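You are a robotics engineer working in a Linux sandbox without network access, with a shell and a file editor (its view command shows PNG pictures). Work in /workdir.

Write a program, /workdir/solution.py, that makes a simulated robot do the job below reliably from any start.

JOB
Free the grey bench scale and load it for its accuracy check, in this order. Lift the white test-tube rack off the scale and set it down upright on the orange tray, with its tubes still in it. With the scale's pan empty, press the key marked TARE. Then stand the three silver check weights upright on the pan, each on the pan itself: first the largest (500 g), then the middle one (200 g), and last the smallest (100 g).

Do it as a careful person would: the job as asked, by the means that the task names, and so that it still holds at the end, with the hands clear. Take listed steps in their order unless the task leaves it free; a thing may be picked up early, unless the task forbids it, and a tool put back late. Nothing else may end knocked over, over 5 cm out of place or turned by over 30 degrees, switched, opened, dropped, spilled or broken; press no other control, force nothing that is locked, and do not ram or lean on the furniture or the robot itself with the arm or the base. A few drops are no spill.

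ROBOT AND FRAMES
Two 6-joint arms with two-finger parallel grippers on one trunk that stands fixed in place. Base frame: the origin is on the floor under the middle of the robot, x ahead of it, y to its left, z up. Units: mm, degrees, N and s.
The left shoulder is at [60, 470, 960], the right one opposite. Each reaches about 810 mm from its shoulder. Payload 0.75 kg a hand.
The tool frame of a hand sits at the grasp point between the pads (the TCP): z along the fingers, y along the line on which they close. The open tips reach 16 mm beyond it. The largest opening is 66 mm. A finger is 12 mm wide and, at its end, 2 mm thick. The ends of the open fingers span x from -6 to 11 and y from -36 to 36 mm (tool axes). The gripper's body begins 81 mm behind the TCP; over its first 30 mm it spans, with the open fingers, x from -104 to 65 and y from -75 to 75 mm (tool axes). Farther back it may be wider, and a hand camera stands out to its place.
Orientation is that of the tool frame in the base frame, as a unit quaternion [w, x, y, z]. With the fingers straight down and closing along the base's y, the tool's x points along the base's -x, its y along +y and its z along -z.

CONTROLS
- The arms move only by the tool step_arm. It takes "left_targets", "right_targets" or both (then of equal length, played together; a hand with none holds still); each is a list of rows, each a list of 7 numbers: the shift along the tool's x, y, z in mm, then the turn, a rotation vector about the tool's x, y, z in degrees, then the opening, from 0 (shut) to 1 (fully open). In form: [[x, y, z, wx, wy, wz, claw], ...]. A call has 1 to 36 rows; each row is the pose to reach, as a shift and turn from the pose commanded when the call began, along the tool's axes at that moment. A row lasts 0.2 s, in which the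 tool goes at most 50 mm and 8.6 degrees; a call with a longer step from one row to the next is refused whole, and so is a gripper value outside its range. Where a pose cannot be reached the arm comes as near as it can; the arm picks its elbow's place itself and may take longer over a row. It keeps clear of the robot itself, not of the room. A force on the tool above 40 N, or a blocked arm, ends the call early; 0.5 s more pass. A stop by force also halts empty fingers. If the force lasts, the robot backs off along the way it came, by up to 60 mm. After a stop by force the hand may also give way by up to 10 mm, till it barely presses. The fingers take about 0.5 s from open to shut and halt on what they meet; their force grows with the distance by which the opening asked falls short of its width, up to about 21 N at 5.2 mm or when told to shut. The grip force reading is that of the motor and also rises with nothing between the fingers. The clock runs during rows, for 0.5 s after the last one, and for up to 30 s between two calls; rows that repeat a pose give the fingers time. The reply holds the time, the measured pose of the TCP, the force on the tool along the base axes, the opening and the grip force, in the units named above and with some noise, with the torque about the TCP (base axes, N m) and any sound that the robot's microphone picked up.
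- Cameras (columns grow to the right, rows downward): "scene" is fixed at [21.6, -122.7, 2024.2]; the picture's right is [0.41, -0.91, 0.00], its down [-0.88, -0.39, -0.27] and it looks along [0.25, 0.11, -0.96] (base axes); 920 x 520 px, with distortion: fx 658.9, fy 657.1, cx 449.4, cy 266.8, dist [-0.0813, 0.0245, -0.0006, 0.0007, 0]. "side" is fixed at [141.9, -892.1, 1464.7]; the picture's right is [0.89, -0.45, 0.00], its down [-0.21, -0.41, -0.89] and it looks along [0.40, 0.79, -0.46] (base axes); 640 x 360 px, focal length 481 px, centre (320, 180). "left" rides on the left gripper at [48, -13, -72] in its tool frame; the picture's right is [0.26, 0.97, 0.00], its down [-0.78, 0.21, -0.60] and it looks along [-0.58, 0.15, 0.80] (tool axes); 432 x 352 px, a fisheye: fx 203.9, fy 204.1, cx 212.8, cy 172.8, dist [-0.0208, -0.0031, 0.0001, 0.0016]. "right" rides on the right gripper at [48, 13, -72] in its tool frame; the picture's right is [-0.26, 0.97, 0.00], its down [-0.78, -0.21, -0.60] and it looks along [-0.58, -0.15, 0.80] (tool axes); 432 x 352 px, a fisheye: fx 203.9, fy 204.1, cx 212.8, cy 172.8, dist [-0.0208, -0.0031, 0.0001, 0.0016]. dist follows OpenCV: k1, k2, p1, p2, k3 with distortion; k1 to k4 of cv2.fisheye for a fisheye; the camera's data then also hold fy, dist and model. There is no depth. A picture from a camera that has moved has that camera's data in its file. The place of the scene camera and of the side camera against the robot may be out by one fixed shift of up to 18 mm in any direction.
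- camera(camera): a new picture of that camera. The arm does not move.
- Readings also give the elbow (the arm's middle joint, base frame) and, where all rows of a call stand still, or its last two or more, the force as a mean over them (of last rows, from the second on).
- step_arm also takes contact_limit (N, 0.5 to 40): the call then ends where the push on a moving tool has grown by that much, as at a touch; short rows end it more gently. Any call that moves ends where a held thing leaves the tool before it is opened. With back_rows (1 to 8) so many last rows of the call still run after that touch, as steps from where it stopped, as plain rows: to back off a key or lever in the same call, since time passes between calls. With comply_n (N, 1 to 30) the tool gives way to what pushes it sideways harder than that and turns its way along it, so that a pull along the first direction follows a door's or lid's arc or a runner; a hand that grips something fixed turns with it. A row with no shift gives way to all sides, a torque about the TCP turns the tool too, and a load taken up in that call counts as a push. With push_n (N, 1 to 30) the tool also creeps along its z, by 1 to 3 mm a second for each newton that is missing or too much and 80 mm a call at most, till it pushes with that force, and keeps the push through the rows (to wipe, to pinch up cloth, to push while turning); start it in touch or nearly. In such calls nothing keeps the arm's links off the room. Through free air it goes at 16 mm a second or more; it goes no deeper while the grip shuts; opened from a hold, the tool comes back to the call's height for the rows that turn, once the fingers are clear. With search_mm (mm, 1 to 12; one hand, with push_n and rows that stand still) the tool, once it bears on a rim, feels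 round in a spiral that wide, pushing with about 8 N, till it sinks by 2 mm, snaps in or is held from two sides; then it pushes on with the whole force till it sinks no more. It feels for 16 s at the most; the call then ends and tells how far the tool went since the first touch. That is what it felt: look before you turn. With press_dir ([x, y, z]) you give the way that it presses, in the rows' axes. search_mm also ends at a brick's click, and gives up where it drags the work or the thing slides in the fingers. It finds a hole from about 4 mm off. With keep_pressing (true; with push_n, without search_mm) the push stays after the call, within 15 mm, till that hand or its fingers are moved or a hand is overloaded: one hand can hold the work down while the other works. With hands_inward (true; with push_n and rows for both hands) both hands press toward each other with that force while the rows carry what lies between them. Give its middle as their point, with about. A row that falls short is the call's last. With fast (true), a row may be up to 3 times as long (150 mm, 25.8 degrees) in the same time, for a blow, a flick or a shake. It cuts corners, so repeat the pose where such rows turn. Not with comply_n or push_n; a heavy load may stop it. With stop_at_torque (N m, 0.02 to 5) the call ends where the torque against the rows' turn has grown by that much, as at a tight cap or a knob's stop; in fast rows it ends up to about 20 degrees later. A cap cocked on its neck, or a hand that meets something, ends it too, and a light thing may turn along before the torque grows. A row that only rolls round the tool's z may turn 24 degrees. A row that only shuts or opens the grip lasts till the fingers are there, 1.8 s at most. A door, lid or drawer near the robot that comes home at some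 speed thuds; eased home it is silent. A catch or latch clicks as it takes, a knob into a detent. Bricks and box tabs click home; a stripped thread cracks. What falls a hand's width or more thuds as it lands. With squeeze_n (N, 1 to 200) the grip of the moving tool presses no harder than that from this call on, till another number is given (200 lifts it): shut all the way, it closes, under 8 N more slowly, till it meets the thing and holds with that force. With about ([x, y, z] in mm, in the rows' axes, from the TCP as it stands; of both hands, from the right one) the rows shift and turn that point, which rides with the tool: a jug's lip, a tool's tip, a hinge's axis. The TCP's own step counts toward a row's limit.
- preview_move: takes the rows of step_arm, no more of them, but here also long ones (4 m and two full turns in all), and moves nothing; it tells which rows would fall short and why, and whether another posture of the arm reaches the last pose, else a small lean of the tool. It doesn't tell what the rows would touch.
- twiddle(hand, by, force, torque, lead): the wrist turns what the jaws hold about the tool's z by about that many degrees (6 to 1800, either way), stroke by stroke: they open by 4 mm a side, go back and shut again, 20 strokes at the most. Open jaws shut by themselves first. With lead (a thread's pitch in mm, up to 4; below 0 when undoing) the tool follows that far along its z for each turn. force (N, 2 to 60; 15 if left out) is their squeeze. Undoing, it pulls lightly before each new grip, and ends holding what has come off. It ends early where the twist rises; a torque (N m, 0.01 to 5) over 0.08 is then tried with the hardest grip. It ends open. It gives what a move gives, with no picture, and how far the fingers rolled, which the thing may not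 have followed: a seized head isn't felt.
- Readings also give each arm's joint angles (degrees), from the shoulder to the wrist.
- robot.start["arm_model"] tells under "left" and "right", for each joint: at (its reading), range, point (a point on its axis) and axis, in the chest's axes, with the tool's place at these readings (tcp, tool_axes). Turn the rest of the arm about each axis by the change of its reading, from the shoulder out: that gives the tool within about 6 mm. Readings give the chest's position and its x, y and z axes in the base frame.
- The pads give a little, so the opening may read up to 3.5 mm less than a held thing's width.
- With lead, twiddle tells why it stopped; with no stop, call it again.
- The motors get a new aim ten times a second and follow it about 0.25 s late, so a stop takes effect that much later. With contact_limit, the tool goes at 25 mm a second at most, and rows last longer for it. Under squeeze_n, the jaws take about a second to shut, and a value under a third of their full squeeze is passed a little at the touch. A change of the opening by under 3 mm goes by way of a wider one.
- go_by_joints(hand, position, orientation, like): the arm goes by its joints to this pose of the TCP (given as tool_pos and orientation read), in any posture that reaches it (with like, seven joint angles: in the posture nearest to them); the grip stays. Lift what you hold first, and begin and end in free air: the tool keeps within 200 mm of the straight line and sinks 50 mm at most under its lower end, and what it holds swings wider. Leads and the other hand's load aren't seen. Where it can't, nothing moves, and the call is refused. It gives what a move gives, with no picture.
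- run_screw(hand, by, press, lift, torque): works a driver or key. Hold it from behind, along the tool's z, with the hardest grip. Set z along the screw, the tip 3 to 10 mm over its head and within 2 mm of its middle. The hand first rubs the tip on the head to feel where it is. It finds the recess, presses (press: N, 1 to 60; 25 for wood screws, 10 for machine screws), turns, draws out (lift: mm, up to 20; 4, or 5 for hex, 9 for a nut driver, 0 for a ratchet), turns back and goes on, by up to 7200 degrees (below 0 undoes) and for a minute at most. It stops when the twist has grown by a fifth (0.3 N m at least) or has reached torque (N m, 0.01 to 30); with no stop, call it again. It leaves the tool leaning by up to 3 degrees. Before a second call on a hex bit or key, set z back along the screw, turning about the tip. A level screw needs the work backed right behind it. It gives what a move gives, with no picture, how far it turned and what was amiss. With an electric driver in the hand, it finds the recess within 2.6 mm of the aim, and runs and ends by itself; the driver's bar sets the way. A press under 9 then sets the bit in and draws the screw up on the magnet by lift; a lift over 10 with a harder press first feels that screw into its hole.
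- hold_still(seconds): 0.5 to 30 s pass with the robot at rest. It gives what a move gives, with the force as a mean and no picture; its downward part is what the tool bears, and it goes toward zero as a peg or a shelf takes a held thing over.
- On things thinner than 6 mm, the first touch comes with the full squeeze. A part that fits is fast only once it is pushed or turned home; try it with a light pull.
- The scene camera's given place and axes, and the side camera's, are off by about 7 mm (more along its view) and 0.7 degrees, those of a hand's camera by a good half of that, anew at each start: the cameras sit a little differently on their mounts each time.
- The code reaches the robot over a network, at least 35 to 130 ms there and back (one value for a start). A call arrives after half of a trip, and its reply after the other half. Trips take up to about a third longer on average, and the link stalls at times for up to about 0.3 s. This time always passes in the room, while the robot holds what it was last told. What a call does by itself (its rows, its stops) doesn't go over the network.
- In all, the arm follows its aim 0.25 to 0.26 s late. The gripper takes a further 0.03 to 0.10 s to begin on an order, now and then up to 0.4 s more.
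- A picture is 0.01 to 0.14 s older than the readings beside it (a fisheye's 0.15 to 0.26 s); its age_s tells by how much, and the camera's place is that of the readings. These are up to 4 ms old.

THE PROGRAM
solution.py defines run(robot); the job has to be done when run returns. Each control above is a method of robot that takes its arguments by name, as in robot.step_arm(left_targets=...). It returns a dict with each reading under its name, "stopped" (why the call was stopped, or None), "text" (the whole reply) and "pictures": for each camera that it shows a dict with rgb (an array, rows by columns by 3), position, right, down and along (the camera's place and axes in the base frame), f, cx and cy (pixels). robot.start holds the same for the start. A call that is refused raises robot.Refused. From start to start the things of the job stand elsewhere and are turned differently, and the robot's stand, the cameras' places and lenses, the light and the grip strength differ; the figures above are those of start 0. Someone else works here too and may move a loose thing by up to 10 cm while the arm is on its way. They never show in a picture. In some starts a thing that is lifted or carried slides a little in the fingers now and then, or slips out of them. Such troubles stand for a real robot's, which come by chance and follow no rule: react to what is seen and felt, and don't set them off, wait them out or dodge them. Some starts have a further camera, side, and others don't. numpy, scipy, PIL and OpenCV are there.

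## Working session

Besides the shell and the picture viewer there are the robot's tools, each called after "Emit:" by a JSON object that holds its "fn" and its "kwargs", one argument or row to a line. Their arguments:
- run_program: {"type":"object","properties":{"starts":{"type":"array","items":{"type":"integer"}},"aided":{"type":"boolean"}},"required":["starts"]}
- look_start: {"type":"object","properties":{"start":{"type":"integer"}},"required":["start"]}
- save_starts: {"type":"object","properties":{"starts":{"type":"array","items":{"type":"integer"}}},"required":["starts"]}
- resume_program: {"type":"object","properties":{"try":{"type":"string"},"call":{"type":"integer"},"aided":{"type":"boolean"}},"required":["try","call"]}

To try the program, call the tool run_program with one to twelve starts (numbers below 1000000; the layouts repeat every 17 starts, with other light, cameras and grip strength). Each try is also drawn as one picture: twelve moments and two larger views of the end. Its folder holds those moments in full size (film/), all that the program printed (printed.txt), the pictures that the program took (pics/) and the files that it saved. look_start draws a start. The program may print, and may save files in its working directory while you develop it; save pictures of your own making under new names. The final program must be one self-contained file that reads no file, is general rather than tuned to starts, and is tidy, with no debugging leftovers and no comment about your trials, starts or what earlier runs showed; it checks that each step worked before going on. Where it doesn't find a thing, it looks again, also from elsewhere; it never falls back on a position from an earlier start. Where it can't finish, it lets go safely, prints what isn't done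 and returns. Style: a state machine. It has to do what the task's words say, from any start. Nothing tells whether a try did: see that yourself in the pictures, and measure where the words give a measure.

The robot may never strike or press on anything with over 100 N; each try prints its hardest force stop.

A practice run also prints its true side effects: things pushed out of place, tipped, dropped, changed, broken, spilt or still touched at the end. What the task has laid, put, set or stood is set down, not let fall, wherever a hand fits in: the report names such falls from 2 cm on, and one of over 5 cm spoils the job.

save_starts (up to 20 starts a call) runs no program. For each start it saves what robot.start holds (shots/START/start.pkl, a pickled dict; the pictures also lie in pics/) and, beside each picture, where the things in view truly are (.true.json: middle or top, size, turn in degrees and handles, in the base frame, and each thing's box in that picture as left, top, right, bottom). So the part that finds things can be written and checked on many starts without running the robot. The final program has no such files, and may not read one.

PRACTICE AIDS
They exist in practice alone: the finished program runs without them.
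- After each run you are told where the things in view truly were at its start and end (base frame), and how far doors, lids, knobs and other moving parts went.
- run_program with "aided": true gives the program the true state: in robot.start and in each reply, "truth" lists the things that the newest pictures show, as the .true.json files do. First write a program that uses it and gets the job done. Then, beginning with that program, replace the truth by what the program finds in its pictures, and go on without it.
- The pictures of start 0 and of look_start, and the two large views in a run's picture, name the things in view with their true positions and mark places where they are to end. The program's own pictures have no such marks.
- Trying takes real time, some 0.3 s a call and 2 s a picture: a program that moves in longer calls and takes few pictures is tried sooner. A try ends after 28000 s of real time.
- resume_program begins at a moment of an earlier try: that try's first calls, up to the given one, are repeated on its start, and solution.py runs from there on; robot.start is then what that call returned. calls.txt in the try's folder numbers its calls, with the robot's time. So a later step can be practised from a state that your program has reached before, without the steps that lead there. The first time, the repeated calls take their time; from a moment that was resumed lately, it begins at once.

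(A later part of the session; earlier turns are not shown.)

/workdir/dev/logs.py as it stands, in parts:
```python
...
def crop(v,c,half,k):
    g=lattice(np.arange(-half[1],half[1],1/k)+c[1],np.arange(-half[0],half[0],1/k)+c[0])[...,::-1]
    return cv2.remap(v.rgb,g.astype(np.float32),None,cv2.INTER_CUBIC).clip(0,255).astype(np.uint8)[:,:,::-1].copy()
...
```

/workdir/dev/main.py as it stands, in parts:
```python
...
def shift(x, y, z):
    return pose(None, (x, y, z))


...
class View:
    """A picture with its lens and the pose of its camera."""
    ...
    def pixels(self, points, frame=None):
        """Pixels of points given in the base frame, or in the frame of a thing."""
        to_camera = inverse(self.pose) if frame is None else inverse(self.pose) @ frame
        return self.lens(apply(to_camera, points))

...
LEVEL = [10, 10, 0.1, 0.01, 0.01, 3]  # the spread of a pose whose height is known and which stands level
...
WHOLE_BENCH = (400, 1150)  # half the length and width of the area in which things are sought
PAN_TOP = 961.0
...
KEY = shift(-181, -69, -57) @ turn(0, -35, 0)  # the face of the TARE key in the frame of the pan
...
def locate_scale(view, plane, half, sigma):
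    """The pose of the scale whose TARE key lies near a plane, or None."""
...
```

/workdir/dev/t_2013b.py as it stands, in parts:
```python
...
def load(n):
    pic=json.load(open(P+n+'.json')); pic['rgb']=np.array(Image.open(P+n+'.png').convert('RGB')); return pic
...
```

Emit:
{"fn": "run_program", "kwargs": {
  "starts": [2024,2025,2026,2027,2028,2029,2030,2031,2032,2033,2034,2035]
}}

```text
start 2024: the program ran to its end; ended at 535 s after 268 calls; force stops 0; side effects: none; picture: runs/034_start2024/film.png
truly, at the start (base frame, mm): test-tube rack middle [460.0, -165.0, 997.0], turned -180.0 degrees; orange tray middle [458.0, 274.0, 859.0], turned -172.0 degrees; tare key middle [250.0, -234.0, 902.0], slid to -0.0 (shut 0.0, open 2.0); large check weight middle [361.0, -480.0, 884.0], turned 101.0 degrees; scale pan top [430.0, -165.0, 961.0], turned -90.0 degrees; middle check weight middle [622.0, -425.0, 875.0], turned 16.0 degrees; small check weight middle [316.0, 68.0, 870.0], turned 95.0 degrees; tube cap middle [408.0, -195.0, 1079.0], turned -133.0 degrees; tube cap middle [450.0, -274.0, 1079.0], turned -135.0 degrees; empty tube middle [408.0, -195.0, 1024.0], turned -133.0 degrees; tube cap middle [450.0, -155.0, 1079.0], turned 152.0 degrees; tube cap middle [491.0, -215.0, 1079.0], turned 134.0 degrees; waste tube middle [450.0, -274.0, 1024.0], turned -135.0 degrees; empty tube middle [450.0, -155.0, 1024.0], turned 152.0 degrees; balance tube middle [491.0, -215.0, 1024.0], turned 134.0 degrees; tube cap middle [512.0, -155.0, 1079.0], turned 130.0 degrees
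truly, at the end (base frame, mm): test-tube rack middle [457.0, 267.0, 889.0], turned -172.0 degrees; orange tray middle [458.0, 274.0, 859.0], turned -172.0 degrees; tare key middle [250.0, -234.0, 902.0], slid to -0.0 (shut 0.0, open 2.0); large check weight middle [451.0, -73.0, 996.0], turned -141.0 degrees; scale pan top [430.0, -165.0, 961.0], turned -90.0 degrees; middle check weight middle [374.0, -76.0, 987.0], turned 61.0 degrees; small check weight middle [453.0, -163.0, 982.0], turned 115.0 degrees; stirring rod middle [305.0, -800.0, 853.0], turned -84.0 degrees
truly, parts that move: tare key slides from 0 (shut) to 2 (open) mm: -0 at the start, -0 to 1.5 on the way, -0 at the end; scale power key slides from 0 (shut) to 2 (open) mm: -0 at the start, -0 to -0 on the way, -0 at the end; cell light button slides from 0 (shut) to 2 (open) mm: -0 at the start, -0 to -0 on the way, -0 at the end; top drawer slides from 0 (shut) to 475 (open) mm: 0 at the start, 0 to 0 on the way, 0 at the end; second drawer slides from 0 (shut) to 475 (open) mm: 0 at the start, 0 to 0 on the way, 0 at the end; vortex mixer key slides from 0 (shut) to 2 (open) mm: -0 at the start, -0 to -0 on the way, -0 at the end; vortex cup slides from 0 (shut) to 3 (open) mm: -0 at the start, -0 to -0 on the way, -0 at the end
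take_weight: the large weight is not where it was seen
The scale is tared and loaded.

start 2025: the program ran to its end; ended at 471 s after 251 calls; force stops 0; side effects: none; picture: runs/034_start2025/film.png
truly, at the start (base frame, mm): test-tube rack middle [460.0, -214.0, 997.0], turned -180.0 degrees; orange tray middle [484.0, 168.0, 859.0], turned 94.0 degrees; tare key middle [250.0, -283.0, 902.0], slid to -0.0 (shut 0.0, open 2.0); large check weight middle [398.0, -549.0, 884.0], turned -111.0 degrees; scale pan top [430.0, -214.0, 961.0], turned -90.0 degrees; middle check weight middle [455.0, -481.0, 875.0], turned 35.0 degrees; small check weight middle [294.0, 75.0, 870.0], turned 45.0 degrees; tube cap middle [408.0, -244.0, 1079.0], turned -133.0 degrees; tube cap middle [450.0, -323.0, 1079.0], turned -135.0 degrees; empty tube middle [408.0, -244.0, 1024.0], turned -133.0 degrees; tube cap middle [450.0, -204.0, 1079.0], turned 152.0 degrees; waste tube middle [450.0, -323.0, 1024.0], turned -135.0 degrees; tube cap middle [491.0, -264.0, 1079.0], turned 134.0 degrees; empty tube middle [450.0, -204.0, 1024.0], turned 152.0 degrees; balance tube middle [491.0, -264.0, 1024.0], turned 134.0 degrees; tube cap middle [512.0, -204.0, 1079.0], turned 130.0 degrees
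truly, at the end (base frame, mm): test-tube rack middle [492.0, 168.0, 889.0], turned -87.0 degrees; orange tray middle [484.0, 168.0, 859.0], turned 94.0 degrees; tare key middle [250.0, -283.0, 902.0], slid to -0.0 (shut 0.0, open 2.0); large check weight middle [371.0, -303.0, 996.0], turned -66.0 degrees; scale pan top [430.0, -214.0, 961.0], turned -90.0 degrees; middle check weight middle [451.0, -303.0, 987.0], turned 36.0 degrees; small check weight middle [453.0, -167.0, 982.0], turned 23.0 degrees
truly, parts that move: tare key slides from 0 (shut) to 2 (open) mm: -0 at the start, -0 to 1.5 on the way, -0 at the end; scale power key slides from 0 (shut) to 2 (open) mm: -0 at the start, -0 to -0 on the way, -0 at the end; monitor power button slides from 0 (shut) to 2 (open) mm: -0 at the start, -0 to -0 on the way, -0 at the end; cell light button slides from 0 (shut) to 2 (open) mm: -0 at the start, -0 to -0 on the way, -0 at the end; top drawer slides from 0 (shut) to 475 (open) mm: 0 at the start, 0 to 0 on the way, 0 at the end; second drawer slides from 0 (shut) to 475 (open) mm: 0 at the start, 0 to 0 on the way, 0 at the end
The scale is tared and loaded.

start 2026: the program ran to its end; ended at 755 s after 351 calls; force stops 0; side effects: none; picture: runs/034_start2026/film.png
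truly, at the start (base frame, mm): test-tube rack middle [460.0, -317.0, 997.0], turned -180.0 degrees; orange tray middle [411.0, 121.0, 859.0], turned 133.0 degrees; tare key middle [250.0, -386.0, 902.0], slid to -0.0 (shut 0.0, open 2.0); large check weight middle [473.0, -532.0, 884.0], turned -72.0 degrees; scale pan top [430.0, -317.0, 961.0], turned -90.0 degrees; middle check weight middle [472.0, -665.0, 875.0], turned 125.0 degrees; small check weight middle [323.0, -133.0, 870.0], turned -1.0 degrees; tube cap middle [408.0, -347.0, 1079.0], turned -133.0 degrees; tube cap middle [450.0, -426.0, 1079.0], turned -135.0 degrees; empty tube middle [408.0, -347.0, 1024.0], turned -133.0 degrees; tube cap middle [450.0, -307.0, 1079.0], turned 152.0 degrees; waste tube middle [450.0, -426.0, 1024.0], turned -135.0 degrees; tube cap middle [491.0, -367.0, 1079.0], turned 134.0 degrees; empty tube middle [450.0, -307.0, 1024.0], turned 152.0 degrees; balance tube middle [491.0, -367.0, 1024.0], turned 134.0 degrees; tube cap middle [512.0, -307.0, 1079.0], turned 130.0 degrees
truly, at the end (base frame, mm): test-tube rack middle [409.0, 121.0, 889.0], turned 133.0 degrees; orange tray middle [411.0, 121.0, 859.0], turned 133.0 degrees; tare key middle [250.0, -386.0, 902.0], slid to -0.0 (shut 0.0, open 2.0); large check weight middle [449.0, -405.0, 996.0], turned -117.0 degrees; scale pan top [430.0, -317.0, 961.0], turned -90.0 degrees; middle check weight middle [449.0, -225.0, 987.0], turned 174.0 degrees; small check weight middle [373.0, -317.0, 982.0], turned -55.0 degrees; stirring rod middle [305.0, -900.0, 853.0], turned -84.0 degrees
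truly, parts that move: tare key slides from 0 (shut) to 2 (open) mm: -0 at the start, -0 to 1.5 on the way, -0 at the end; scale power key slides from 0 (shut) to 2 (open) mm: -0 at the start, -0 to -0 on the way, -0 at the end; cell light button slides from 0 (shut) to 2 (open) mm: -0 at the start, -0 to -0 on the way, -0 at the end; top drawer slides from 0 (shut) to 475 (open) mm: 0 at the start, 0 to 0 on the way, 0 at the end; vortex mixer key slides from 0 (shut) to 2 (open) mm: -0 at the start, -0 to -0 on the way, -0 at the end; second drawer slides from 0 (shut) to 475 (open) mm: 0 at the start, 0 to 0 on the way, 0 at the end; vortex cup slides from 0 (shut) to 3 (open) mm: -0 at the start, -0 to -0 on the way, -0 at the end
carry_rack: the fingers held only a tube
carry_weight: the right hand stopped in row 6 (right hand): the held thing left the tool; the commanded pose is now the measured one
The scale is tared and loaded.

start 2027: the program ran to its end; ended at 523 s after 262 calls; force stops 0; side effects: none; picture: runs/034_start2027/film.png
truly, at the start (base frame, mm): test-tube rack middle [510.0, -320.0, 997.0], turned 180.0 degrees; orange tray middle [514.0, 121.0, 859.0], turned -80.0 degrees; tare key middle [300.0, -389.0, 902.0], slid to -0.0 (shut 0.0, open 2.0); large check weight middle [545.0, -528.0, 884.0], turned -107.0 degrees; scale pan top [480.0, -320.0, 961.0], turned -90.0 degrees; middle check weight middle [644.0, -579.0, 875.0], turned -78.0 degrees; small check weight middle [426.0, -143.0, 870.0], turned 26.0 degrees; tube cap middle [458.0, -350.0, 1079.0], turned -133.0 degrees; empty tube middle [458.0, -350.0, 1024.0], turned -133.0 degrees; tube cap middle [500.0, -310.0, 1079.0], turned 152.0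 degrees; tube cap middle [500.0, -429.0, 1079.0], turned -135.0 degrees; empty tube middle [500.0, -310.0, 1024.0], turned 152.0 degrees; scale power key middle [300.0, -245.0, 902.0], slid to -0.0 (shut 0.0, open 2.0); tube cap middle [541.0, -370.0, 1079.0], turned 134.0 degrees; waste tube middle [500.0, -429.0, 1024.0], turned -135.0 degrees; tube cap middle [562.0, -310.0, 1079.0], turned 130.0 degrees
truly, at the end (base frame, mm): test-tube rack middle [513.0, 122.0, 889.0], turned -80.0 degrees; orange tray middle [514.0, 121.0, 859.0], turned -80.0 degrees; tare key middle [300.0, -389.0, 902.0], slid to -0.0 (shut 0.0, open 2.0); large check weight middle [500.0, -409.0, 996.0], turned -81.0 degrees; scale pan top [480.0, -320.0, 961.0], turned -90.0 degrees; middle check weight middle [500.0, -229.0, 987.0], turned -55.0 degrees; small check weight middle [465.0, -319.0, 982.0], turned 93.0 degrees
truly, parts that move: tare key slides from 0 (shut) to 2 (open) mm: -0 at the start, -0 to 1.5 on the way, -0 at the end; scale power key slides from 0 (shut) to 2 (open) mm: -0 at the start, -0 to -0 on the way, -0 at the end; cell light button slides from 0 (shut) to 2 (open) mm: -0 at the start, -0 to -0 on the way, -0 at the end; top drawer slides from 0 (shut) to 475 (open) mm: 0 at the start, 0 to 0 on the way, 0 at the end; second drawer slides from 0 (shut) to 475 (open) mm: 0 at the start, 0 to 0 on the way, 0 at the end; vortex mixer key slides from 0 (shut) to 2 (open) mm: -0 at the start, -0 to -0 on the way, -0 at the end; vortex cup slides from 0 (shut) to 3 (open) mm: -0 at the start, -0 to -0 on the way, -0 at the end
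take_weight: the large weight is not where it was seen
The scale is tared and loaded.

start 2028: the program ran to its end; ended at 495 s after 247 calls; force stops 0; side effects: none; picture: runs/034_start2028/film.png
truly, at the start (base frame, mm): test-tube rack middle [410.0, -233.0, 997.0], turned 180.0 degrees; orange tray middle [365.0, 227.0, 859.0], turned -148.0 degrees; tare key middle [200.0, -302.0, 902.0], slid to -0.0 (shut 0.0, open 2.0); large check weight middle [290.0, -524.0, 884.0], turned 30.0 degrees; scale pan top [380.0, -233.0, 961.0], turned -90.0 degrees; middle check weight middle [462.0, -574.0, 875.0], turned 119.0 degrees; small check weight middle [372.0, -16.0, 870.0], turned 40.0 degrees; tube cap middle [358.0, -263.0, 1079.0], turned -133.0 degrees; tube cap middle [400.0, -342.0, 1079.0], turned -135.0 degrees; empty tube middle [358.0, -263.0, 1024.0], turned -133.0 degrees; tube cap middle [400.0, -223.0, 1079.0], turned 152.0 degrees; tube cap middle [441.0, -283.0, 1079.0], turned 134.0 degrees; waste tube middle [400.0, -342.0, 1024.0], turned -135.0 degrees; empty tube middle [400.0, -223.0, 1024.0], turned 152.0 degrees; balance tube middle [441.0, -283.0, 1024.0], turned 134.0 degrees; tube cap middle [462.0, -223.0, 1079.0], turned 130.0 degrees
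truly, at the end (base frame, mm): test-tube rack middle [368.0, 221.0, 889.0], turned -147.0 degrees; orange tray middle [365.0, 227.0, 859.0], turned -148.0 degrees; tare key middle [200.0, -302.0, 902.0], slid to -0.0 (shut 0.0, open 2.0); large check weight middle [400.0, -321.0, 996.0], turned 75.0 degrees; scale pan top [380.0, -233.0, 961.0], turned -90.0 degrees; middle check weight middle [400.0, -188.0, 987.0], turned 164.0 degrees; small check weight middle [323.0, -231.0, 982.0], turned 16.0 degrees; stirring rod middle [255.0, -950.0, 853.0], turned -84.0 degrees
truly, parts that move: tare key slides from 0 (shut) to 2 (open) mm: -0 at the start, -0 to 1.5 on the way, -0 at the end; scale power key slides from 0 (shut) to 2 (open) mm: -0 at the start, -0 to -0 on the way, -0 at the end; cell light button slides from 0 (shut) to 2 (open) mm: -0 at the start, -0 to -0 on the way, -0 at the end; top drawer slides from 0 (shut) to 475 (open) mm: 0 at the start, 0 to 0 on the way, 0 at the end; second drawer slides from 0 (shut) to 475 (open) mm: 0 at the start, 0 to 0 on the way, 0 at the end; vortex mixer key slides from 0 (shut) to 2 (open) mm: -0 at the start, -0 to -0 on the way, -0 at the end; vortex cup slides from 0 (shut) to 3 (open) mm: -0 at the start, -0 to -0 on the way, -0 at the end
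take_weight: the small weight is not where it was seen
The scale is tared and loaded.

start 2029: the program ran to its end; ended at 521 s after 265 calls; force stops 0; side effects: none; picture: runs/034_start2029/film.png
truly, at the start (base frame, mm): test-tube rack middle [510.0, -140.0, 997.0], turned -180.0 degrees; orange tray middle [500.0, 190.0, 859.0], turned 0.0 degrees; tare key middle [300.0, -209.0, 902.0], slid to -0.0 (shut 0.0, open 2.0); large check weight middle [341.0, -362.0, 884.0], turned -48.0 degrees; scale pan top [480.0, -140.0, 961.0], turned -90.0 degrees; middle check weight middle [500.0, -339.0, 875.0], turned -61.0 degrees; small check weight middle [347.0, 122.0, 870.0], turned -149.0 degrees; tube cap middle [458.0, -170.0, 1079.0], turned -133.0 degrees; empty tube middle [458.0, -170.0, 1024.0], turned -133.0 degrees; tube cap middle [500.0, -249.0, 1079.0], turned -135.0 degrees; tube cap middle [500.0, -130.0, 1079.0], turned 152.0 degrees; waste tube middle [500.0, -249.0, 1024.0], turned -135.0 degrees; tube cap middle [541.0, -190.0, 1079.0], turned 134.0 degrees; empty tube middle [500.0, -130.0, 1024.0], turned 152.0 degrees; balance tube middle [541.0, -190.0, 1024.0], turned 134.0 degrees; tube cap middle [562.0, -130.0, 1079.0], turned 130.0 degrees
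truly, at the end (base frame, mm): test-tube rack middle [497.0, 190.0, 889.0], turned -179.0 degrees; orange tray middle [500.0, 190.0, 859.0], turned 0.0 degrees; tare key middle [300.0, -209.0, 902.0], slid to -0.0 (shut 0.0, open 2.0); large check weight middle [493.0, -58.0, 996.0], turned -101.0 degrees; scale pan top [480.0, -140.0, 961.0], turned -90.0 degrees; middle check weight middle [420.0, -49.0, 987.0], turned -83.0 degrees; small check weight middle [503.0, -136.0, 982.0], turned -148.0 degrees; stirring rod middle [355.0, -750.0, 853.0], turned -84.0 degrees
truly, parts that move: tare key slides from 0 (shut) to 2 (open) mm: -0 at the start, -0 to 1.5 on the way, -0 at the end; scale power key slides from 0 (shut) to 2 (open) mm: -0 at the start, -0 to -0 on the way, -0 at the end; cell light button slides from 0 (shut) to 2 (open) mm: -0 at the start, -0 to -0 on the way, -0 at the end; top drawer slides from 0 (shut) to 475 (open) mm: 0 at the start, 0 to 0 on the way, 0 at the end; second drawer slides from 0 (shut) to 475 (open) mm: 0 at the start, 0 to 0 on the way, 0 at the end; vortex mixer key slides from 0 (shut) to 2 (open) mm: -0 at the start, -0 to -0 on the way, -0 at the end
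take_weight: the large weight is not where it was seen
The scale is tared and loaded.

start 2030: the program ran to its end; ended at 474 s after 253 calls; force stops 0; side effects: none; picture: runs/034_start2030/film.png
truly, at the start (base frame, mm): test-tube rack middle [510.0, -252.0, 997.0], turned 180.0 degrees; orange tray middle [560.0, 193.0, 859.0], turned 166.0 degrees; tare key middle [300.0, -321.0, 902.0], slid to -0.0 (shut 0.0, open 2.0); large check weight middle [540.0, -528.0, 884.0], turned 90.0 degrees; scale pan top [480.0, -252.0, 961.0], turned -90.0 degrees; middle check weight middle [651.0, -512.0, 875.0], turned 103.0 degrees; small check weight middle [320.0, 75.0, 870.0], turned -145.0 degrees; tube cap middle [458.0, -282.0, 1079.0], turned -133.0 degrees; empty tube middle [458.0, -282.0, 1024.0], turned -133.0 degrees; tube cap middle [500.0, -361.0, 1079.0], turned -135.0 degrees; tube cap middle [500.0, -242.0, 1079.0], turned 152.0 degrees; waste tube middle [500.0, -361.0, 1024.0], turned -135.0 degrees; tube cap middle [541.0, -302.0, 1079.0], turned 134.0 degrees; empty tube middle [500.0, -242.0, 1024.0], turned 152.0 degrees; tube cap middle [562.0, -242.0, 1079.0], turned 130.0 degrees; balance tube middle [541.0, -302.0, 1024.0], turned 134.0 degrees
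truly, at the end (base frame, mm): test-tube rack middle [558.0, 193.0, 889.0], turned 168.0 degrees; orange tray middle [560.0, 193.0, 859.0], turned 166.0 degrees; tare key middle [300.0, -321.0, 902.0], slid to -0.0 (shut 0.0, open 2.0); large check weight middle [501.0, -343.0, 996.0], turned 114.0 degrees; scale pan top [480.0, -252.0, 961.0], turned -90.0 degrees; middle check weight middle [502.0, -162.0, 987.0], turned 130.0 degrees; small check weight middle [462.0, -250.0, 982.0], turned 174.0 degrees; stirring rod middle [355.0, -800.0, 853.0], turned -84.0 degrees
truly, parts that move: tare key slides from 0 (shut) to 2 (open) mm: -0 at the start, -0 to 1.5 on the way, -0 at the end; scale power key slides from 0 (shut) to 2 (open) mm: -0 at the start, -0 to -0 on the way, -0 at the end; cell light button slides from 0 (shut) to 2 (open) mm: -0 at the start, -0 to -0 on the way, -0 at the end; top drawer slides from 0 (shut) to 475 (open) mm: 0 at the start, 0 to 0 on the way, 0 at the end; vortex mixer key slides from 0 (shut) to 2 (open) mm: -0 at the start, -0 to -0 on the way, -0 at the end; vortex cup slides from 0 (shut) to 3 (open) mm: -0 at the start, -0 to -0 on the way, -0 at the end; second drawer slides from 0 (shut) to 475 (open) mm: 0 at the start, 0 to 0 on the way, 0 at the end
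The scale is tared and loaded.

start 2031: the program ran to its end; ended at 479 s after 268 calls; force stops 0; side effects: none; picture: runs/034_start2031/film.png
truly, at the start (base frame, mm): test-tube rack middle [510.0, -140.0, 997.0], turned 180.0 degrees; orange tray middle [496.0, 223.0, 859.0], turned -12.0 degrees; tare key middle [300.0, -209.0, 902.0], slid to -0.0 (shut 0.0, open 2.0); large check weight middle [492.0, -481.0, 884.0], turned 119.0 degrees; scale pan top [480.0, -140.0, 961.0], turned -90.0 degrees; middle check weight middle [578.0, -356.0, 875.0], turned 118.0 degrees; small check weight middle [335.0, 187.0, 870.0], turned 108.0 degrees; tube cap middle [458.0, -170.0, 1079.0], turned -133.0 degrees; tube cap middle [500.0, -249.0, 1079.0], turned -135.0 degrees; empty tube middle [458.0, -170.0, 1024.0], turned -133.0 degrees; tube cap middle [500.0, -130.0, 1079.0], turned 152.0 degrees; waste tube middle [500.0, -249.0, 1024.0], turned -135.0 degrees; tube cap middle [541.0, -190.0, 1079.0], turned 134.0 degrees; empty tube middle [500.0, -130.0, 1024.0], turned 152.0 degrees; balance tube middle [541.0, -190.0, 1024.0], turned 134.0 degrees; tube cap middle [562.0, -130.0, 1079.0], turned 130.0 degrees
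truly, at the end (base frame, mm): test-tube rack middle [494.0, 215.0, 889.0], turned 169.0 degrees; orange tray middle [496.0, 223.0, 859.0], turned -12.0 degrees; tare key middle [300.0, -209.0, 902.0], slid to -0.0 (shut 0.0, open 2.0); large check weight middle [499.0, -94.0, 996.0], turned 140.0 degrees; scale pan top [480.0, -140.0, 961.0], turned -90.0 degrees; middle check weight middle [460.0, -187.0, 987.0], turned 95.0 degrees; small check weight middle [420.0, -53.0, 982.0], turned 85.0 degrees; stirring rod middle [355.0, -850.0, 853.0], turned -84.0 degrees
truly, parts that move: tare key slides from 0 (shut) to 2 (open) mm: -0 at the start, -0 to 1.5 on the way, -0 at the end; scale power key slides from 0 (shut) to 2 (open) mm: -0 at the start, -0 to -0 on the way, -0 at the end; cell light button slides from 0 (shut) to 2 (open) mm: -0 at the start, -0 to -0 on the way, -0 at the end; top drawer slides from 0 (shut) to 475 (open) mm: 0 at the start, 0 to 0 on the way, 0 at the end; second drawer slides from 0 (shut) to 475 (open) mm: 0 at the start, 0 to 0 on the way, 0 at the end; vortex mixer key slides from 0 (shut) to 2 (open) mm: -0 at the start, -0 to -0 on the way, -0 at the end; vortex cup slides from 0 (shut) to 3 (open) mm: -0 at the start, -0 to -0 on the way, -0 at the end
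The scale is tared and loaded.

start 2032: the program ran to its end; ended at 470 s after 248 calls; force stops 0; side effects: none; picture: runs/034_start2032/film.png
truly, at the start (base frame, mm): test-tube rack middle [560.0, -169.0, 997.0], turned -180.0 degrees; orange tray middle [548.0, 179.0, 859.0], turned -177.0 degrees; tare key middle [350.0, -238.0, 902.0], slid to -0.0 (shut 0.0, open 2.0); large check weight middle [596.0, -424.0, 884.0], turned -72.0 degrees; scale pan top [530.0, -169.0, 961.0], turned -90.0 degrees; middle check weight middle [586.0, -508.0, 875.0], turned -38.0 degrees; small check weight middle [411.0, 109.0, 870.0], turned -7.0 degrees; tube cap middle [508.0, -199.0, 1079.0], turned -133.0 degrees; empty tube middle [508.0, -199.0, 1024.0], turned -133.0 degrees; tube cap middle [550.0, -159.0, 1079.0], turned 152.0 degrees; tube cap middle [550.0, -278.0, 1079.0], turned -135.0 degrees; scale power key middle [350.0, -94.0, 902.0], slid to -0.0 (shut 0.0, open 2.0); empty tube middle [550.0, -159.0, 1024.0], turned 152.0 degrees; waste tube middle [550.0, -278.0, 1024.0], turned -135.0 degrees; tube cap middle [591.0, -219.0, 1079.0], turned 134.0 degrees; balance tube middle [591.0, -219.0, 1024.0], turned 134.0 degrees
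truly, at the end (base frame, mm): test-tube rack middle [546.0, 179.0, 889.0], turned -176.0 degrees; orange tray middle [548.0, 179.0, 859.0], turned -177.0 degrees; tare key middle [350.0, -238.0, 902.0], slid to -0.0 (shut 0.0, open 2.0); large check weight middle [475.0, -75.0, 996.0], turned -28.0 degrees; scale pan top [530.0, -169.0, 961.0], turned -90.0 degrees; middle check weight middle [551.0, -259.0, 987.0], turned -14.0 degrees; small check weight middle [513.0, -166.0, 982.0], turned -9.0 degrees
truly, parts that move: tare key slides from 0 (shut) to 2 (open) mm: -0 at the start, -0 to 1.5 on the way, -0 at the end; scale power key slides from 0 (shut) to 2 (open) mm: -0 at the start, -0 to -0 on the way, -0 at the end; monitor power button slides from 0 (shut) to 2 (open) mm: -0 at the start, -0 to -0 on the way, -0 at the end; cell light button slides from 0 (shut) to 2 (open) mm: -0 at the start, -0 to -0 on the way, -0 at the end; top drawer slides from 0 (shut) to 475 (open) mm: 0 at the start, 0 to 0 on the way, 0 at the end; vortex mixer key slides from 0 (shut) to 2 (open) mm: -0 at the start, -0 to -0 on the way, -0 at the end
The scale is tared and loaded.

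start 2033: the program ran to its end; ended at 412 s after 219 calls; force stops 0; side effects: none; picture: runs/034_start2033/film.png
truly, at the start (base frame, mm): test-tube rack middle [510.0, 501.0, 997.0], turned -180.0 degrees; orange tray middle [500.0, 831.0, 859.0], turned 0.0 degrees; tare key middle [300.0, 432.0, 902.0], slid to -0.0 (shut 0.0, open 2.0); large check weight middle [321.0, 301.0, 884.0], turned 117.0 degrees; scale pan top [480.0, 501.0, 961.0], turned -90.0 degrees; middle check weight middle [663.0, 322.0, 875.0], turned -54.0 degrees; small check weight middle [364.0, 845.0, 870.0], turned 138.0 degrees; tube cap middle [458.0, 471.0, 1079.0], turned -133.0 degrees; tube cap middle [500.0, 392.0, 1079.0], turned -135.0 degrees; spray bottle trigger middle [533.0, -570.0, 1075.0], turned to -0.0 degrees (shut 0.0, open 20.0); empty tube middle [458.0, 471.0, 1024.0], turned -133.0 degrees; waste tube middle [500.0, 392.0, 1024.0], turned -135.0 degrees; sponge middle [365.0, -445.0, 866.0]; tube cap middle [500.0, 511.0, 1079.0], turned 152.0 degrees; tube cap middle [541.0, 451.0, 1079.0], turned 134.0 degrees; bottle cap middle [580.0, -460.0, 976.0], turned -90.0 degrees
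truly, at the end (base frame, mm): test-tube rack middle [501.0, 836.0, 889.0], turned 180.0 degrees; orange tray middle [500.0, 831.0, 859.0], turned 0.0 degrees; tare key middle [300.0, 432.0, 902.0], slid to -0.0 (shut 0.0, open 2.0); large check weight middle [419.0, 410.0, 996.0], turned -175.0 degrees; scale pan top [480.0, 501.0, 961.0], turned -90.0 degrees; middle check weight middle [501.0, 448.0, 987.0], turned -168.0 degrees; small check weight middle [463.0, 544.0, 982.0], turned 139.0 degrees; scale power key middle [300.0, 576.0, 902.0], slid to -0.0 (shut 0.0, open 2.0); tube cap middle [449.0, 807.0, 971.0], turned -130.0 degrees; empty tube middle [449.0, 807.0, 916.0], turned -130.0 degrees; tube cap middle [490.0, 727.0, 971.0], turned -135.0 degrees
truly, parts that move: tare key slides from 0 (shut) to 2 (open) mm: -0 at the start, -0 to 1.5 on the way, -0 at the end; spray bottle trigger turns from 0 (shut) to 20 (open) degrees: -0 at the start, -0 to -0 on the way, -0 at the end; scale power key slides from 0 (shut) to 2 (open) mm: -0 at the start, -0 to -0 on the way, -0 at the end; centrifuge start key slides from 0 (shut) to 2 (open) mm: -0 at the start, -0 to -0 on the way, -0 at the end; centrifuge stop key slides from 0 (shut) to 2 (open) mm: -0 at the start, -0 to -0 on the way, -0 at the end; cell light button slides from 0 (shut) to 2 (open) mm: -0 at the start, -0 to -0 on the way, -0 at the end; top drawer slides from 0 (shut) to 475 (open) mm: 0 at the start, 0 to 0 on the way, 0 at the end; second drawer slides from 0 (shut) to 475 (open) mm: 0 at the start, 0 to 0 on the way, 0 at the end
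The scale is tared and loaded.

start 2034: the program ran to its end; ended at 496 s after 260 calls; force stops 0; side effects: none; picture: runs/034_start2034/film.png
truly, at the start (base frame, mm): test-tube rack middle [510.0, -135.0, 997.0], turned 180.0 degrees; orange tray middle [552.0, 245.0, 859.0], turned -164.0 degrees; tare key middle [300.0, -204.0, 902.0], slid to -0.0 (shut 0.0, open 2.0); large check weight middle [322.0, -403.0, 884.0], turned -142.0 degrees; scale pan top [480.0, -135.0, 961.0], turned -90.0 degrees; middle check weight middle [634.0, -437.0, 875.0], turned 22.0 degrees; small check weight middle [335.0, 112.0, 870.0], turned 23.0 degrees; tube cap middle [458.0, -165.0, 1079.0], turned -133.0 degrees; tube cap middle [500.0, -244.0, 1079.0], turned -135.0 degrees; empty tube middle [458.0, -165.0, 1024.0], turned -133.0 degrees; waste tube middle [500.0, -244.0, 1024.0], turned -135.0 degrees; tube cap middle [500.0, -125.0, 1079.0], turned 152.0 degrees; tube cap middle [541.0, -185.0, 1079.0], turned 134.0 degrees; empty tube middle [500.0, -125.0, 1024.0], turned 152.0 degrees; balance tube middle [541.0, -185.0, 1024.0], turned 134.0 degrees; tube cap middle [562.0, -125.0, 1079.0], turned 130.0 degrees
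truly, at the end (base frame, mm): test-tube rack middle [551.0, 238.0, 889.0], turned -162.0 degrees; orange tray middle [552.0, 245.0, 859.0], turned -164.0 degrees; tare key middle [300.0, -204.0, 902.0], slid to -0.0 (shut 0.0, open 2.0); large check weight middle [461.0, -44.0, 996.0], turned -164.0 degrees; scale pan top [480.0, -135.0, 961.0], turned -90.0 degrees; middle check weight middle [423.0, -89.0, 987.0], turned 67.0 degrees; small check weight middle [501.0, -134.0, 982.0], turned 48.0 degrees; stirring rod middle [355.0, -850.0, 853.0], turned -84.0 degrees
truly, parts that move: tare key slides from 0 (shut) to 2 (open) mm: -0 at the start, -0 to 1.5 on the way, -0 at the end; scale power key slides from 0 (shut) to 2 (open) mm: -0 at the start, -0 to -0 on the way, -0 at the end; cell light button slides from 0 (shut) to 2 (open) mm: -0 at the start, -0 to -0 on the way, -0 at the end; top drawer slides from 0 (shut) to 475 (open) mm: 0 at the start, 0 to 0 on the way, 0 at the end; second drawer slides from 0 (shut) to 475 (open) mm: 0 at the start, 0 to 0 on the way, 0 at the end; vortex mixer key slides from 0 (shut) to 2 (open) mm: -0 at the start, -0 to -0 on the way, -0 at the end; vortex cup slides from 0 (shut) to 3 (open) mm: -0 at the start, -0 to -0 on the way, -0 at the end
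The scale is tared and loaded.

start 2035: the program ran to its end; ended at 522 s after 255 calls; force stops 0; side effects: none; picture: runs/034_start2035/film.png
truly, at the start (base frame, mm): test-tube rack middle [410.0, -185.0, 997.0], turned -180.0 degrees; orange tray middle [400.0, 145.0, 859.0], turned 0.0 degrees; tare key middle [200.0, -254.0, 902.0], slid to -0.0 (shut 0.0, open 2.0); large check weight middle [441.0, -461.0, 884.0], turned 131.0 degrees; scale pan top [380.0, -185.0, 961.0], turned -90.0 degrees; middle check weight middle [532.0, -485.0, 875.0], turned 105.0 degrees; small check weight middle [255.0, 61.0, 870.0], turned 5.0 degrees; tube cap middle [400.0, -294.0, 1079.0], turned -135.0 degrees; tube cap middle [358.0, -215.0, 1079.0], turned -133.0 degrees; waste tube middle [400.0, -294.0, 1024.0], turned -135.0 degrees; empty tube middle [358.0, -215.0, 1024.0], turned -133.0 degrees; tube cap middle [441.0, -235.0, 1079.0], turned 134.0 degrees; tube cap middle [400.0, -175.0, 1079.0], turned 152.0 degrees; balance tube middle [441.0, -235.0, 1024.0], turned 134.0 degrees; empty tube middle [400.0, -175.0, 1024.0], turned 152.0 degrees; tube cap middle [462.0, -175.0, 1079.0], turned 130.0 degrees
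truly, at the end (base frame, mm): test-tube rack middle [386.0, 158.0, 889.0], turned 180.0 degrees; orange tray middle [400.0, 145.0, 859.0], turned 0.0 degrees; tare key middle [200.0, -254.0, 902.0], slid to -0.0 (shut 0.0, open 2.0); large check weight middle [320.0, -95.0, 996.0], turned -161.0 degrees; scale pan top [380.0, -185.0, 961.0], turned -90.0 degrees; middle check weight middle [401.0, -137.0, 987.0], turned -163.0 degrees; small check weight middle [361.0, -184.0, 982.0], turned 138.0 degrees
truly, parts that move: tare key slides from 0 (shut) to 2 (open) mm: -0 at the start, -0 to 1.5 on the way, -0 at the end; scale power key slides from 0 (shut) to 2 (open) mm: -0 at the start, -0 to -0 on the way, -0 at the end; cell light button slides from 0 (shut) to 2 (open) mm: -0 at the start, -0 to -0 on the way, -0 at the end; top drawer slides from 0 (shut) to 475 (open) mm: 0 at the start, 0 to 0 on the way, 0 at the end
take_weight: the small weight is not where it was seen
The scale is tared and loaded.
```

```bash
cd /workdir; cat dev/ends.py; python dev/ends.py 034; ls runs/034_start2026 runs/034_start2026/film; cat runs/034_start2026/printed.txt
```

```text
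"""Crops of the last scene picture of each try of a run (tray and pan): python dev/ends.py 027"""
import sys, glob, json
sys.path.insert(0,'/workdir/dev')
from main import *
from PIL import Image, ImageDraw
tiles=[]
for d in sorted(glob.glob(f'/workdir/runs/{sys.argv[1]}_*')):
    f=sorted(glob.glob(d+'/pics/*_scene.png'))[-1]
    im=Image.open(f).convert('RGB'); pic=json.load(open(f[:-4]+'.json')); pic['rgb']=np.array(im)
    v=View(pic,zoom=2)
    tray=locate_tray(v,[20,20,20,.01,.01,5],None)
    x,y=(v.pixels(tray[:3,3]+[0,0,40])/2) if tray is not None else (460,260)
    t=im.crop((int(x)-105,int(y)-105,int(x)+105,int(y)+105)).resize((315,315),Image.LANCZOS) if tray is not None else im.resize((315,178))
    ImageDraw.Draw(t).text((3,3),d.split('_start')[-1],fill=(255,0,255))
    tiles.append(t)
sheet=Image.new('RGB',(315*4,315*((len(tiles)+3)//4)))
for k,t in enumerate(tiles): sheet.paste(t,(k%4*315,k//4*315))
sheet.save('/workdir/dev/a.png')
runs/034_start2026:
calls.txt
film
film.png
pics
printed.txt
solution.py

runs/034_start2026/film:
00_0s.png
01_55s.png
02_92s.png
03_144s.png
04_227s.png
05_311s.png
06_392s.png
07_473s.png
08_555s.png
09_624s.png
10_710s.png
11_755s.png
carry_rack: the fingers held only a tube
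carry_weight: the right hand stopped in row 6 (right hand): the held thing left the tool; the commanded pose is now the measured one
The scale is tared and loaded.
```

View /workdir/dev/a.png

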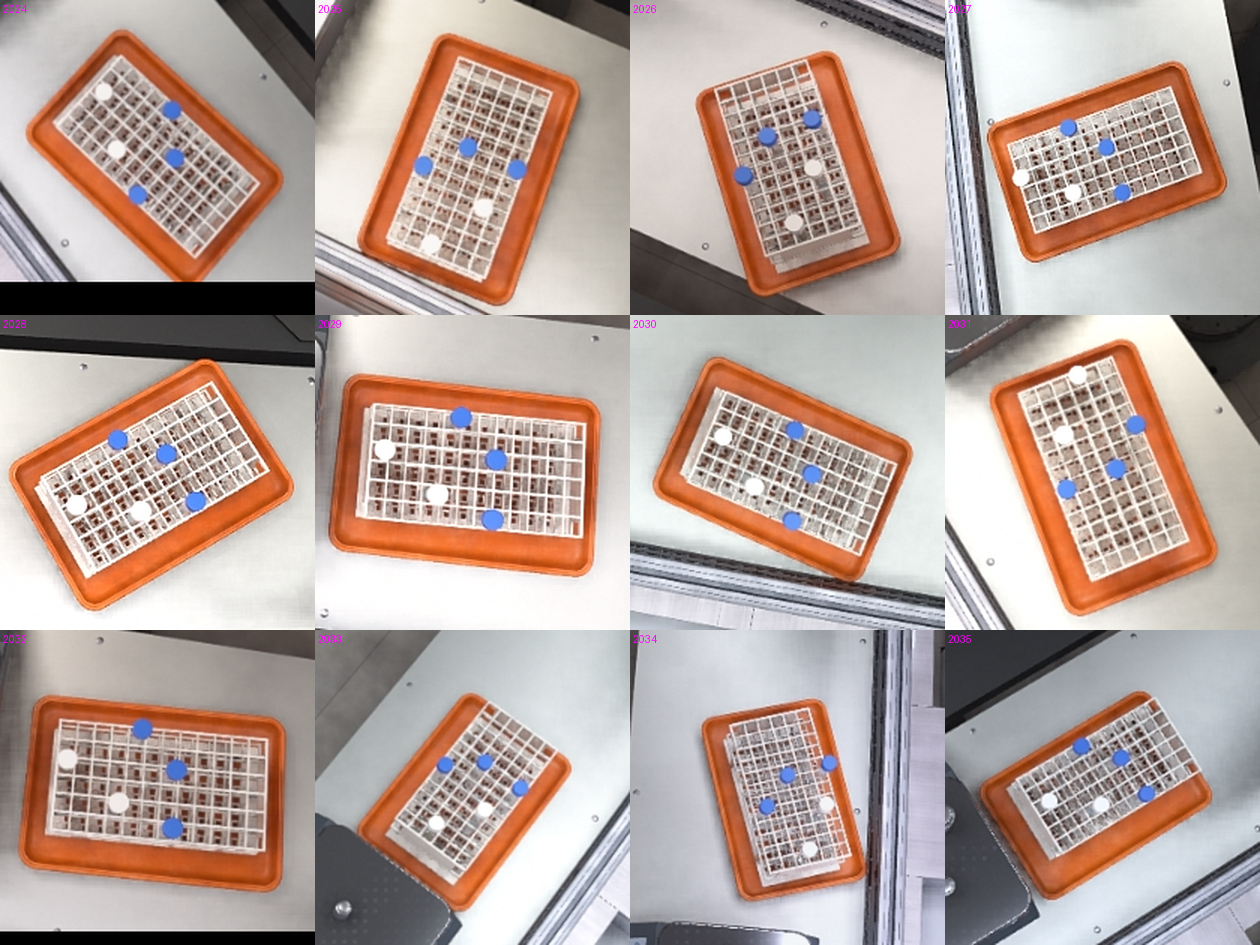

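View /workdir/runs/034_start2026/film.png

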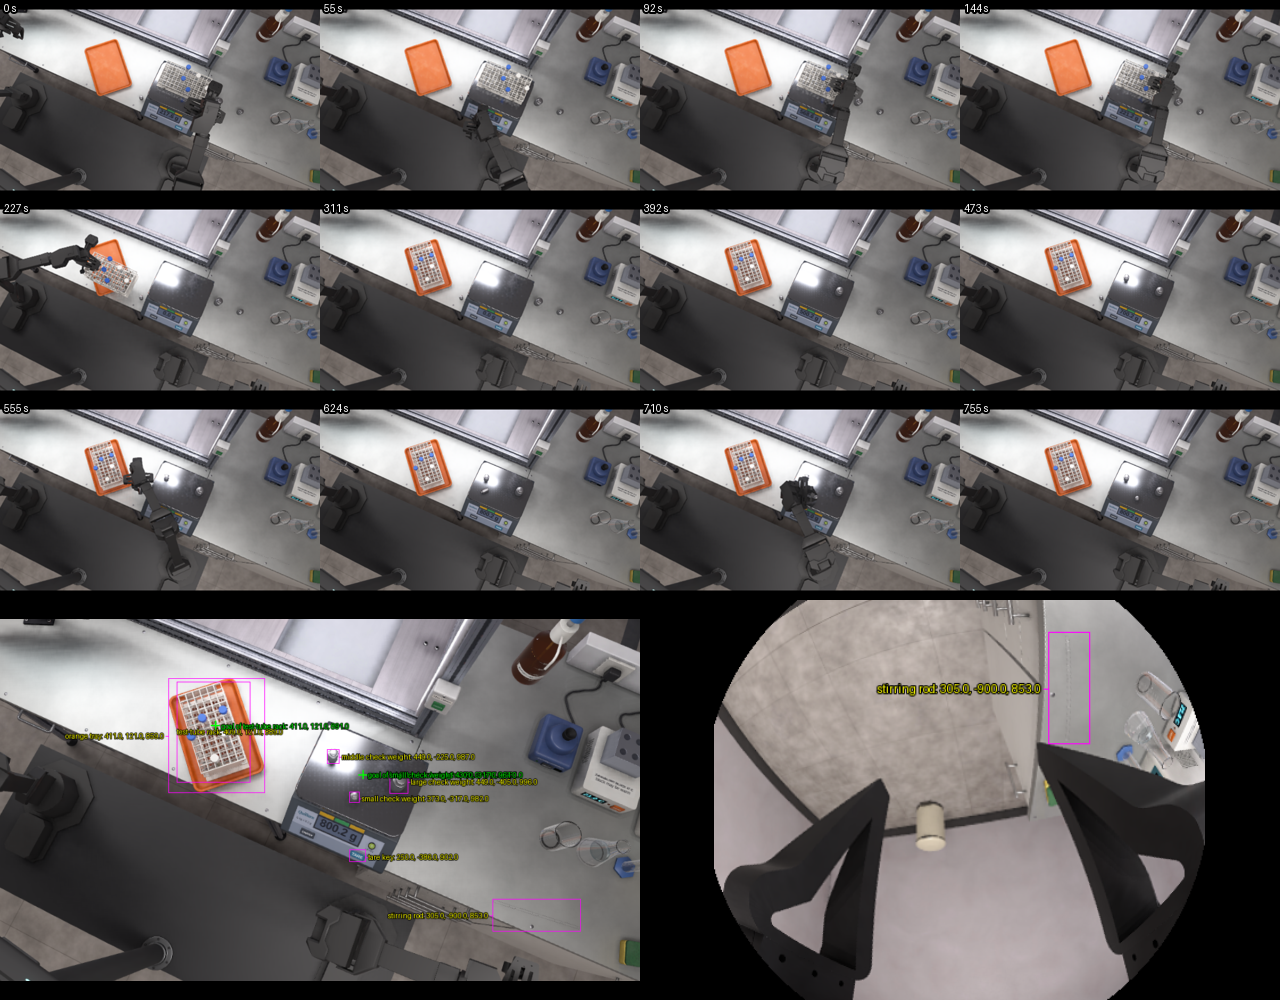

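```bash
cd /workdir; wc -l runs/034_start2026/calls.txt; grep -n -i "left the tool\|thud\|stopped" runs/034_start2026/calls.txt | cut -c1-300; ls runs/034_start2026/pics/*.png | sed 's#.*/##' | tr '\n' ' '; head -c 600 runs/034_start2026/calls.txt
```

```text
351 runs/034_start2026/calls.txt
000_left.png 000_right.png 000_scene.png 000_side.png 005_scene.png 006_scene.png 009_left.png 012_scene.png 015_right.png 019_right.png 026_right.png 033_right.png 039_right.png 047_right.png 052_right.png 057_right.png 065_scene.png 066_scene.png 070_right.png 072_right.png 074_right.png 082_right.png 090_right.png 095_right.png 098_right.png 109_right.png 113_left.png 119_left.png 121_left.png 129_left.png 137_left.png 149_left.png 153_left.png 159_scene.png 160_left.png 162_left.png 164_left.png 173_left.png 178_scene.png 179_scene.png 181_right.png 200_scene.png 201_scene.png 206_right.png 211_right.png 244_scene.png 245_scene.png 248_right.png 252_right.png 289_scene.png 290_scene.png 294_right.png 296_right.png 311_scene.png 312_scene.png 316_right.png 319_right.png 347_scene.png 348_scene.png 350_right.png 352_scene.png 353_scene.png 355_right.png 357_right.png 361_right.png 365_right.png 392_scene.png 393_scene.png 1 6.2 s step_arm
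2 12.1 s step_arm
3 12.1 s camera
4 19.2 s camera
5 32.2 s step_arm
6 32.2 s camera
7 42.7 s step_arm
8 42.7 s camera
9 54.8 s step_arm
10 54.9 s camera
11 58.7 s step_arm
12 63.6 s step_arm
13 63.6 s camera
14 66.2 s step_arm
15 67.2 s step_arm
16 68.2 s step_arm
17 69.1 s step_arm
18 70.1 s step_arm
19 70.2 s camera
20 72.6 s step_arm
21 73.8 s step_arm
22 74.7 s step_arm
23 75.7 s step_arm
24 76.7 s step_arm
25 76.8 s camera
26 78.8 s step_arm
27 80.0 s step_arm
28 81.0 s step_arm
29 81.9 s step_arm
30 82.0 s camera
31 83.6 s step_arm
32 84.5 s step_arm
33 85.5 s step_arm
3
```

```bash
cd /workdir; cat > dev/pans.py <<'EOF'
"""Crops of the scale in the last scene picture of each try of a run: python dev/pans.py 034 [extra files]"""
import sys, glob, json
sys.path.insert(0,'/workdir/dev')
from main import *
from PIL import Image, ImageDraw
files=[sorted(glob.glob(d+'/pics/*_scene.png'))[-1] for d in sorted(glob.glob(f'/workdir/runs/{sys.argv[1]}_*'))]+sys.argv[2:]
tiles=[]
for f in files:
    im=Image.open(f).convert('RGB'); pic=json.load(open(f[:-4]+'.json')); pic['rgb']=np.array(im)
    v=View(pic,zoom=2)
    pan=locate_scale(v, shift(450, 0, PAN_TOP + KEY[2, 3]), WHOLE_BENCH, LEVEL)
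    x,y=(v.pixels(pan[:3,3]+[-50,0,0])/2) if pan is not None else (460,260)
    t=im.crop((int(x)-120,int(y)-120,int(x)+120,int(y)+120)).resize((330,330),Image.LANCZOS)
    ImageDraw.Draw(t).text((3,3),f.split('_start')[-1],fill=(255,0,255))
    tiles.append(t)
sheet=Image.new('RGB',(330*4,330*((len(tiles)+3)//4)))
for k,t in enumerate(tiles): sheet.paste(t,(k%4*330,k//4*330))
sheet.save('/workdir/dev/b.png')
EOF
P=/workdir/runs/034_start2026/pics; python dev/pans.py 034 $P/065_scene.png $P/289_scene.png $P/311_scene.png $P/347_scene.png
```

```text
(no output)
```

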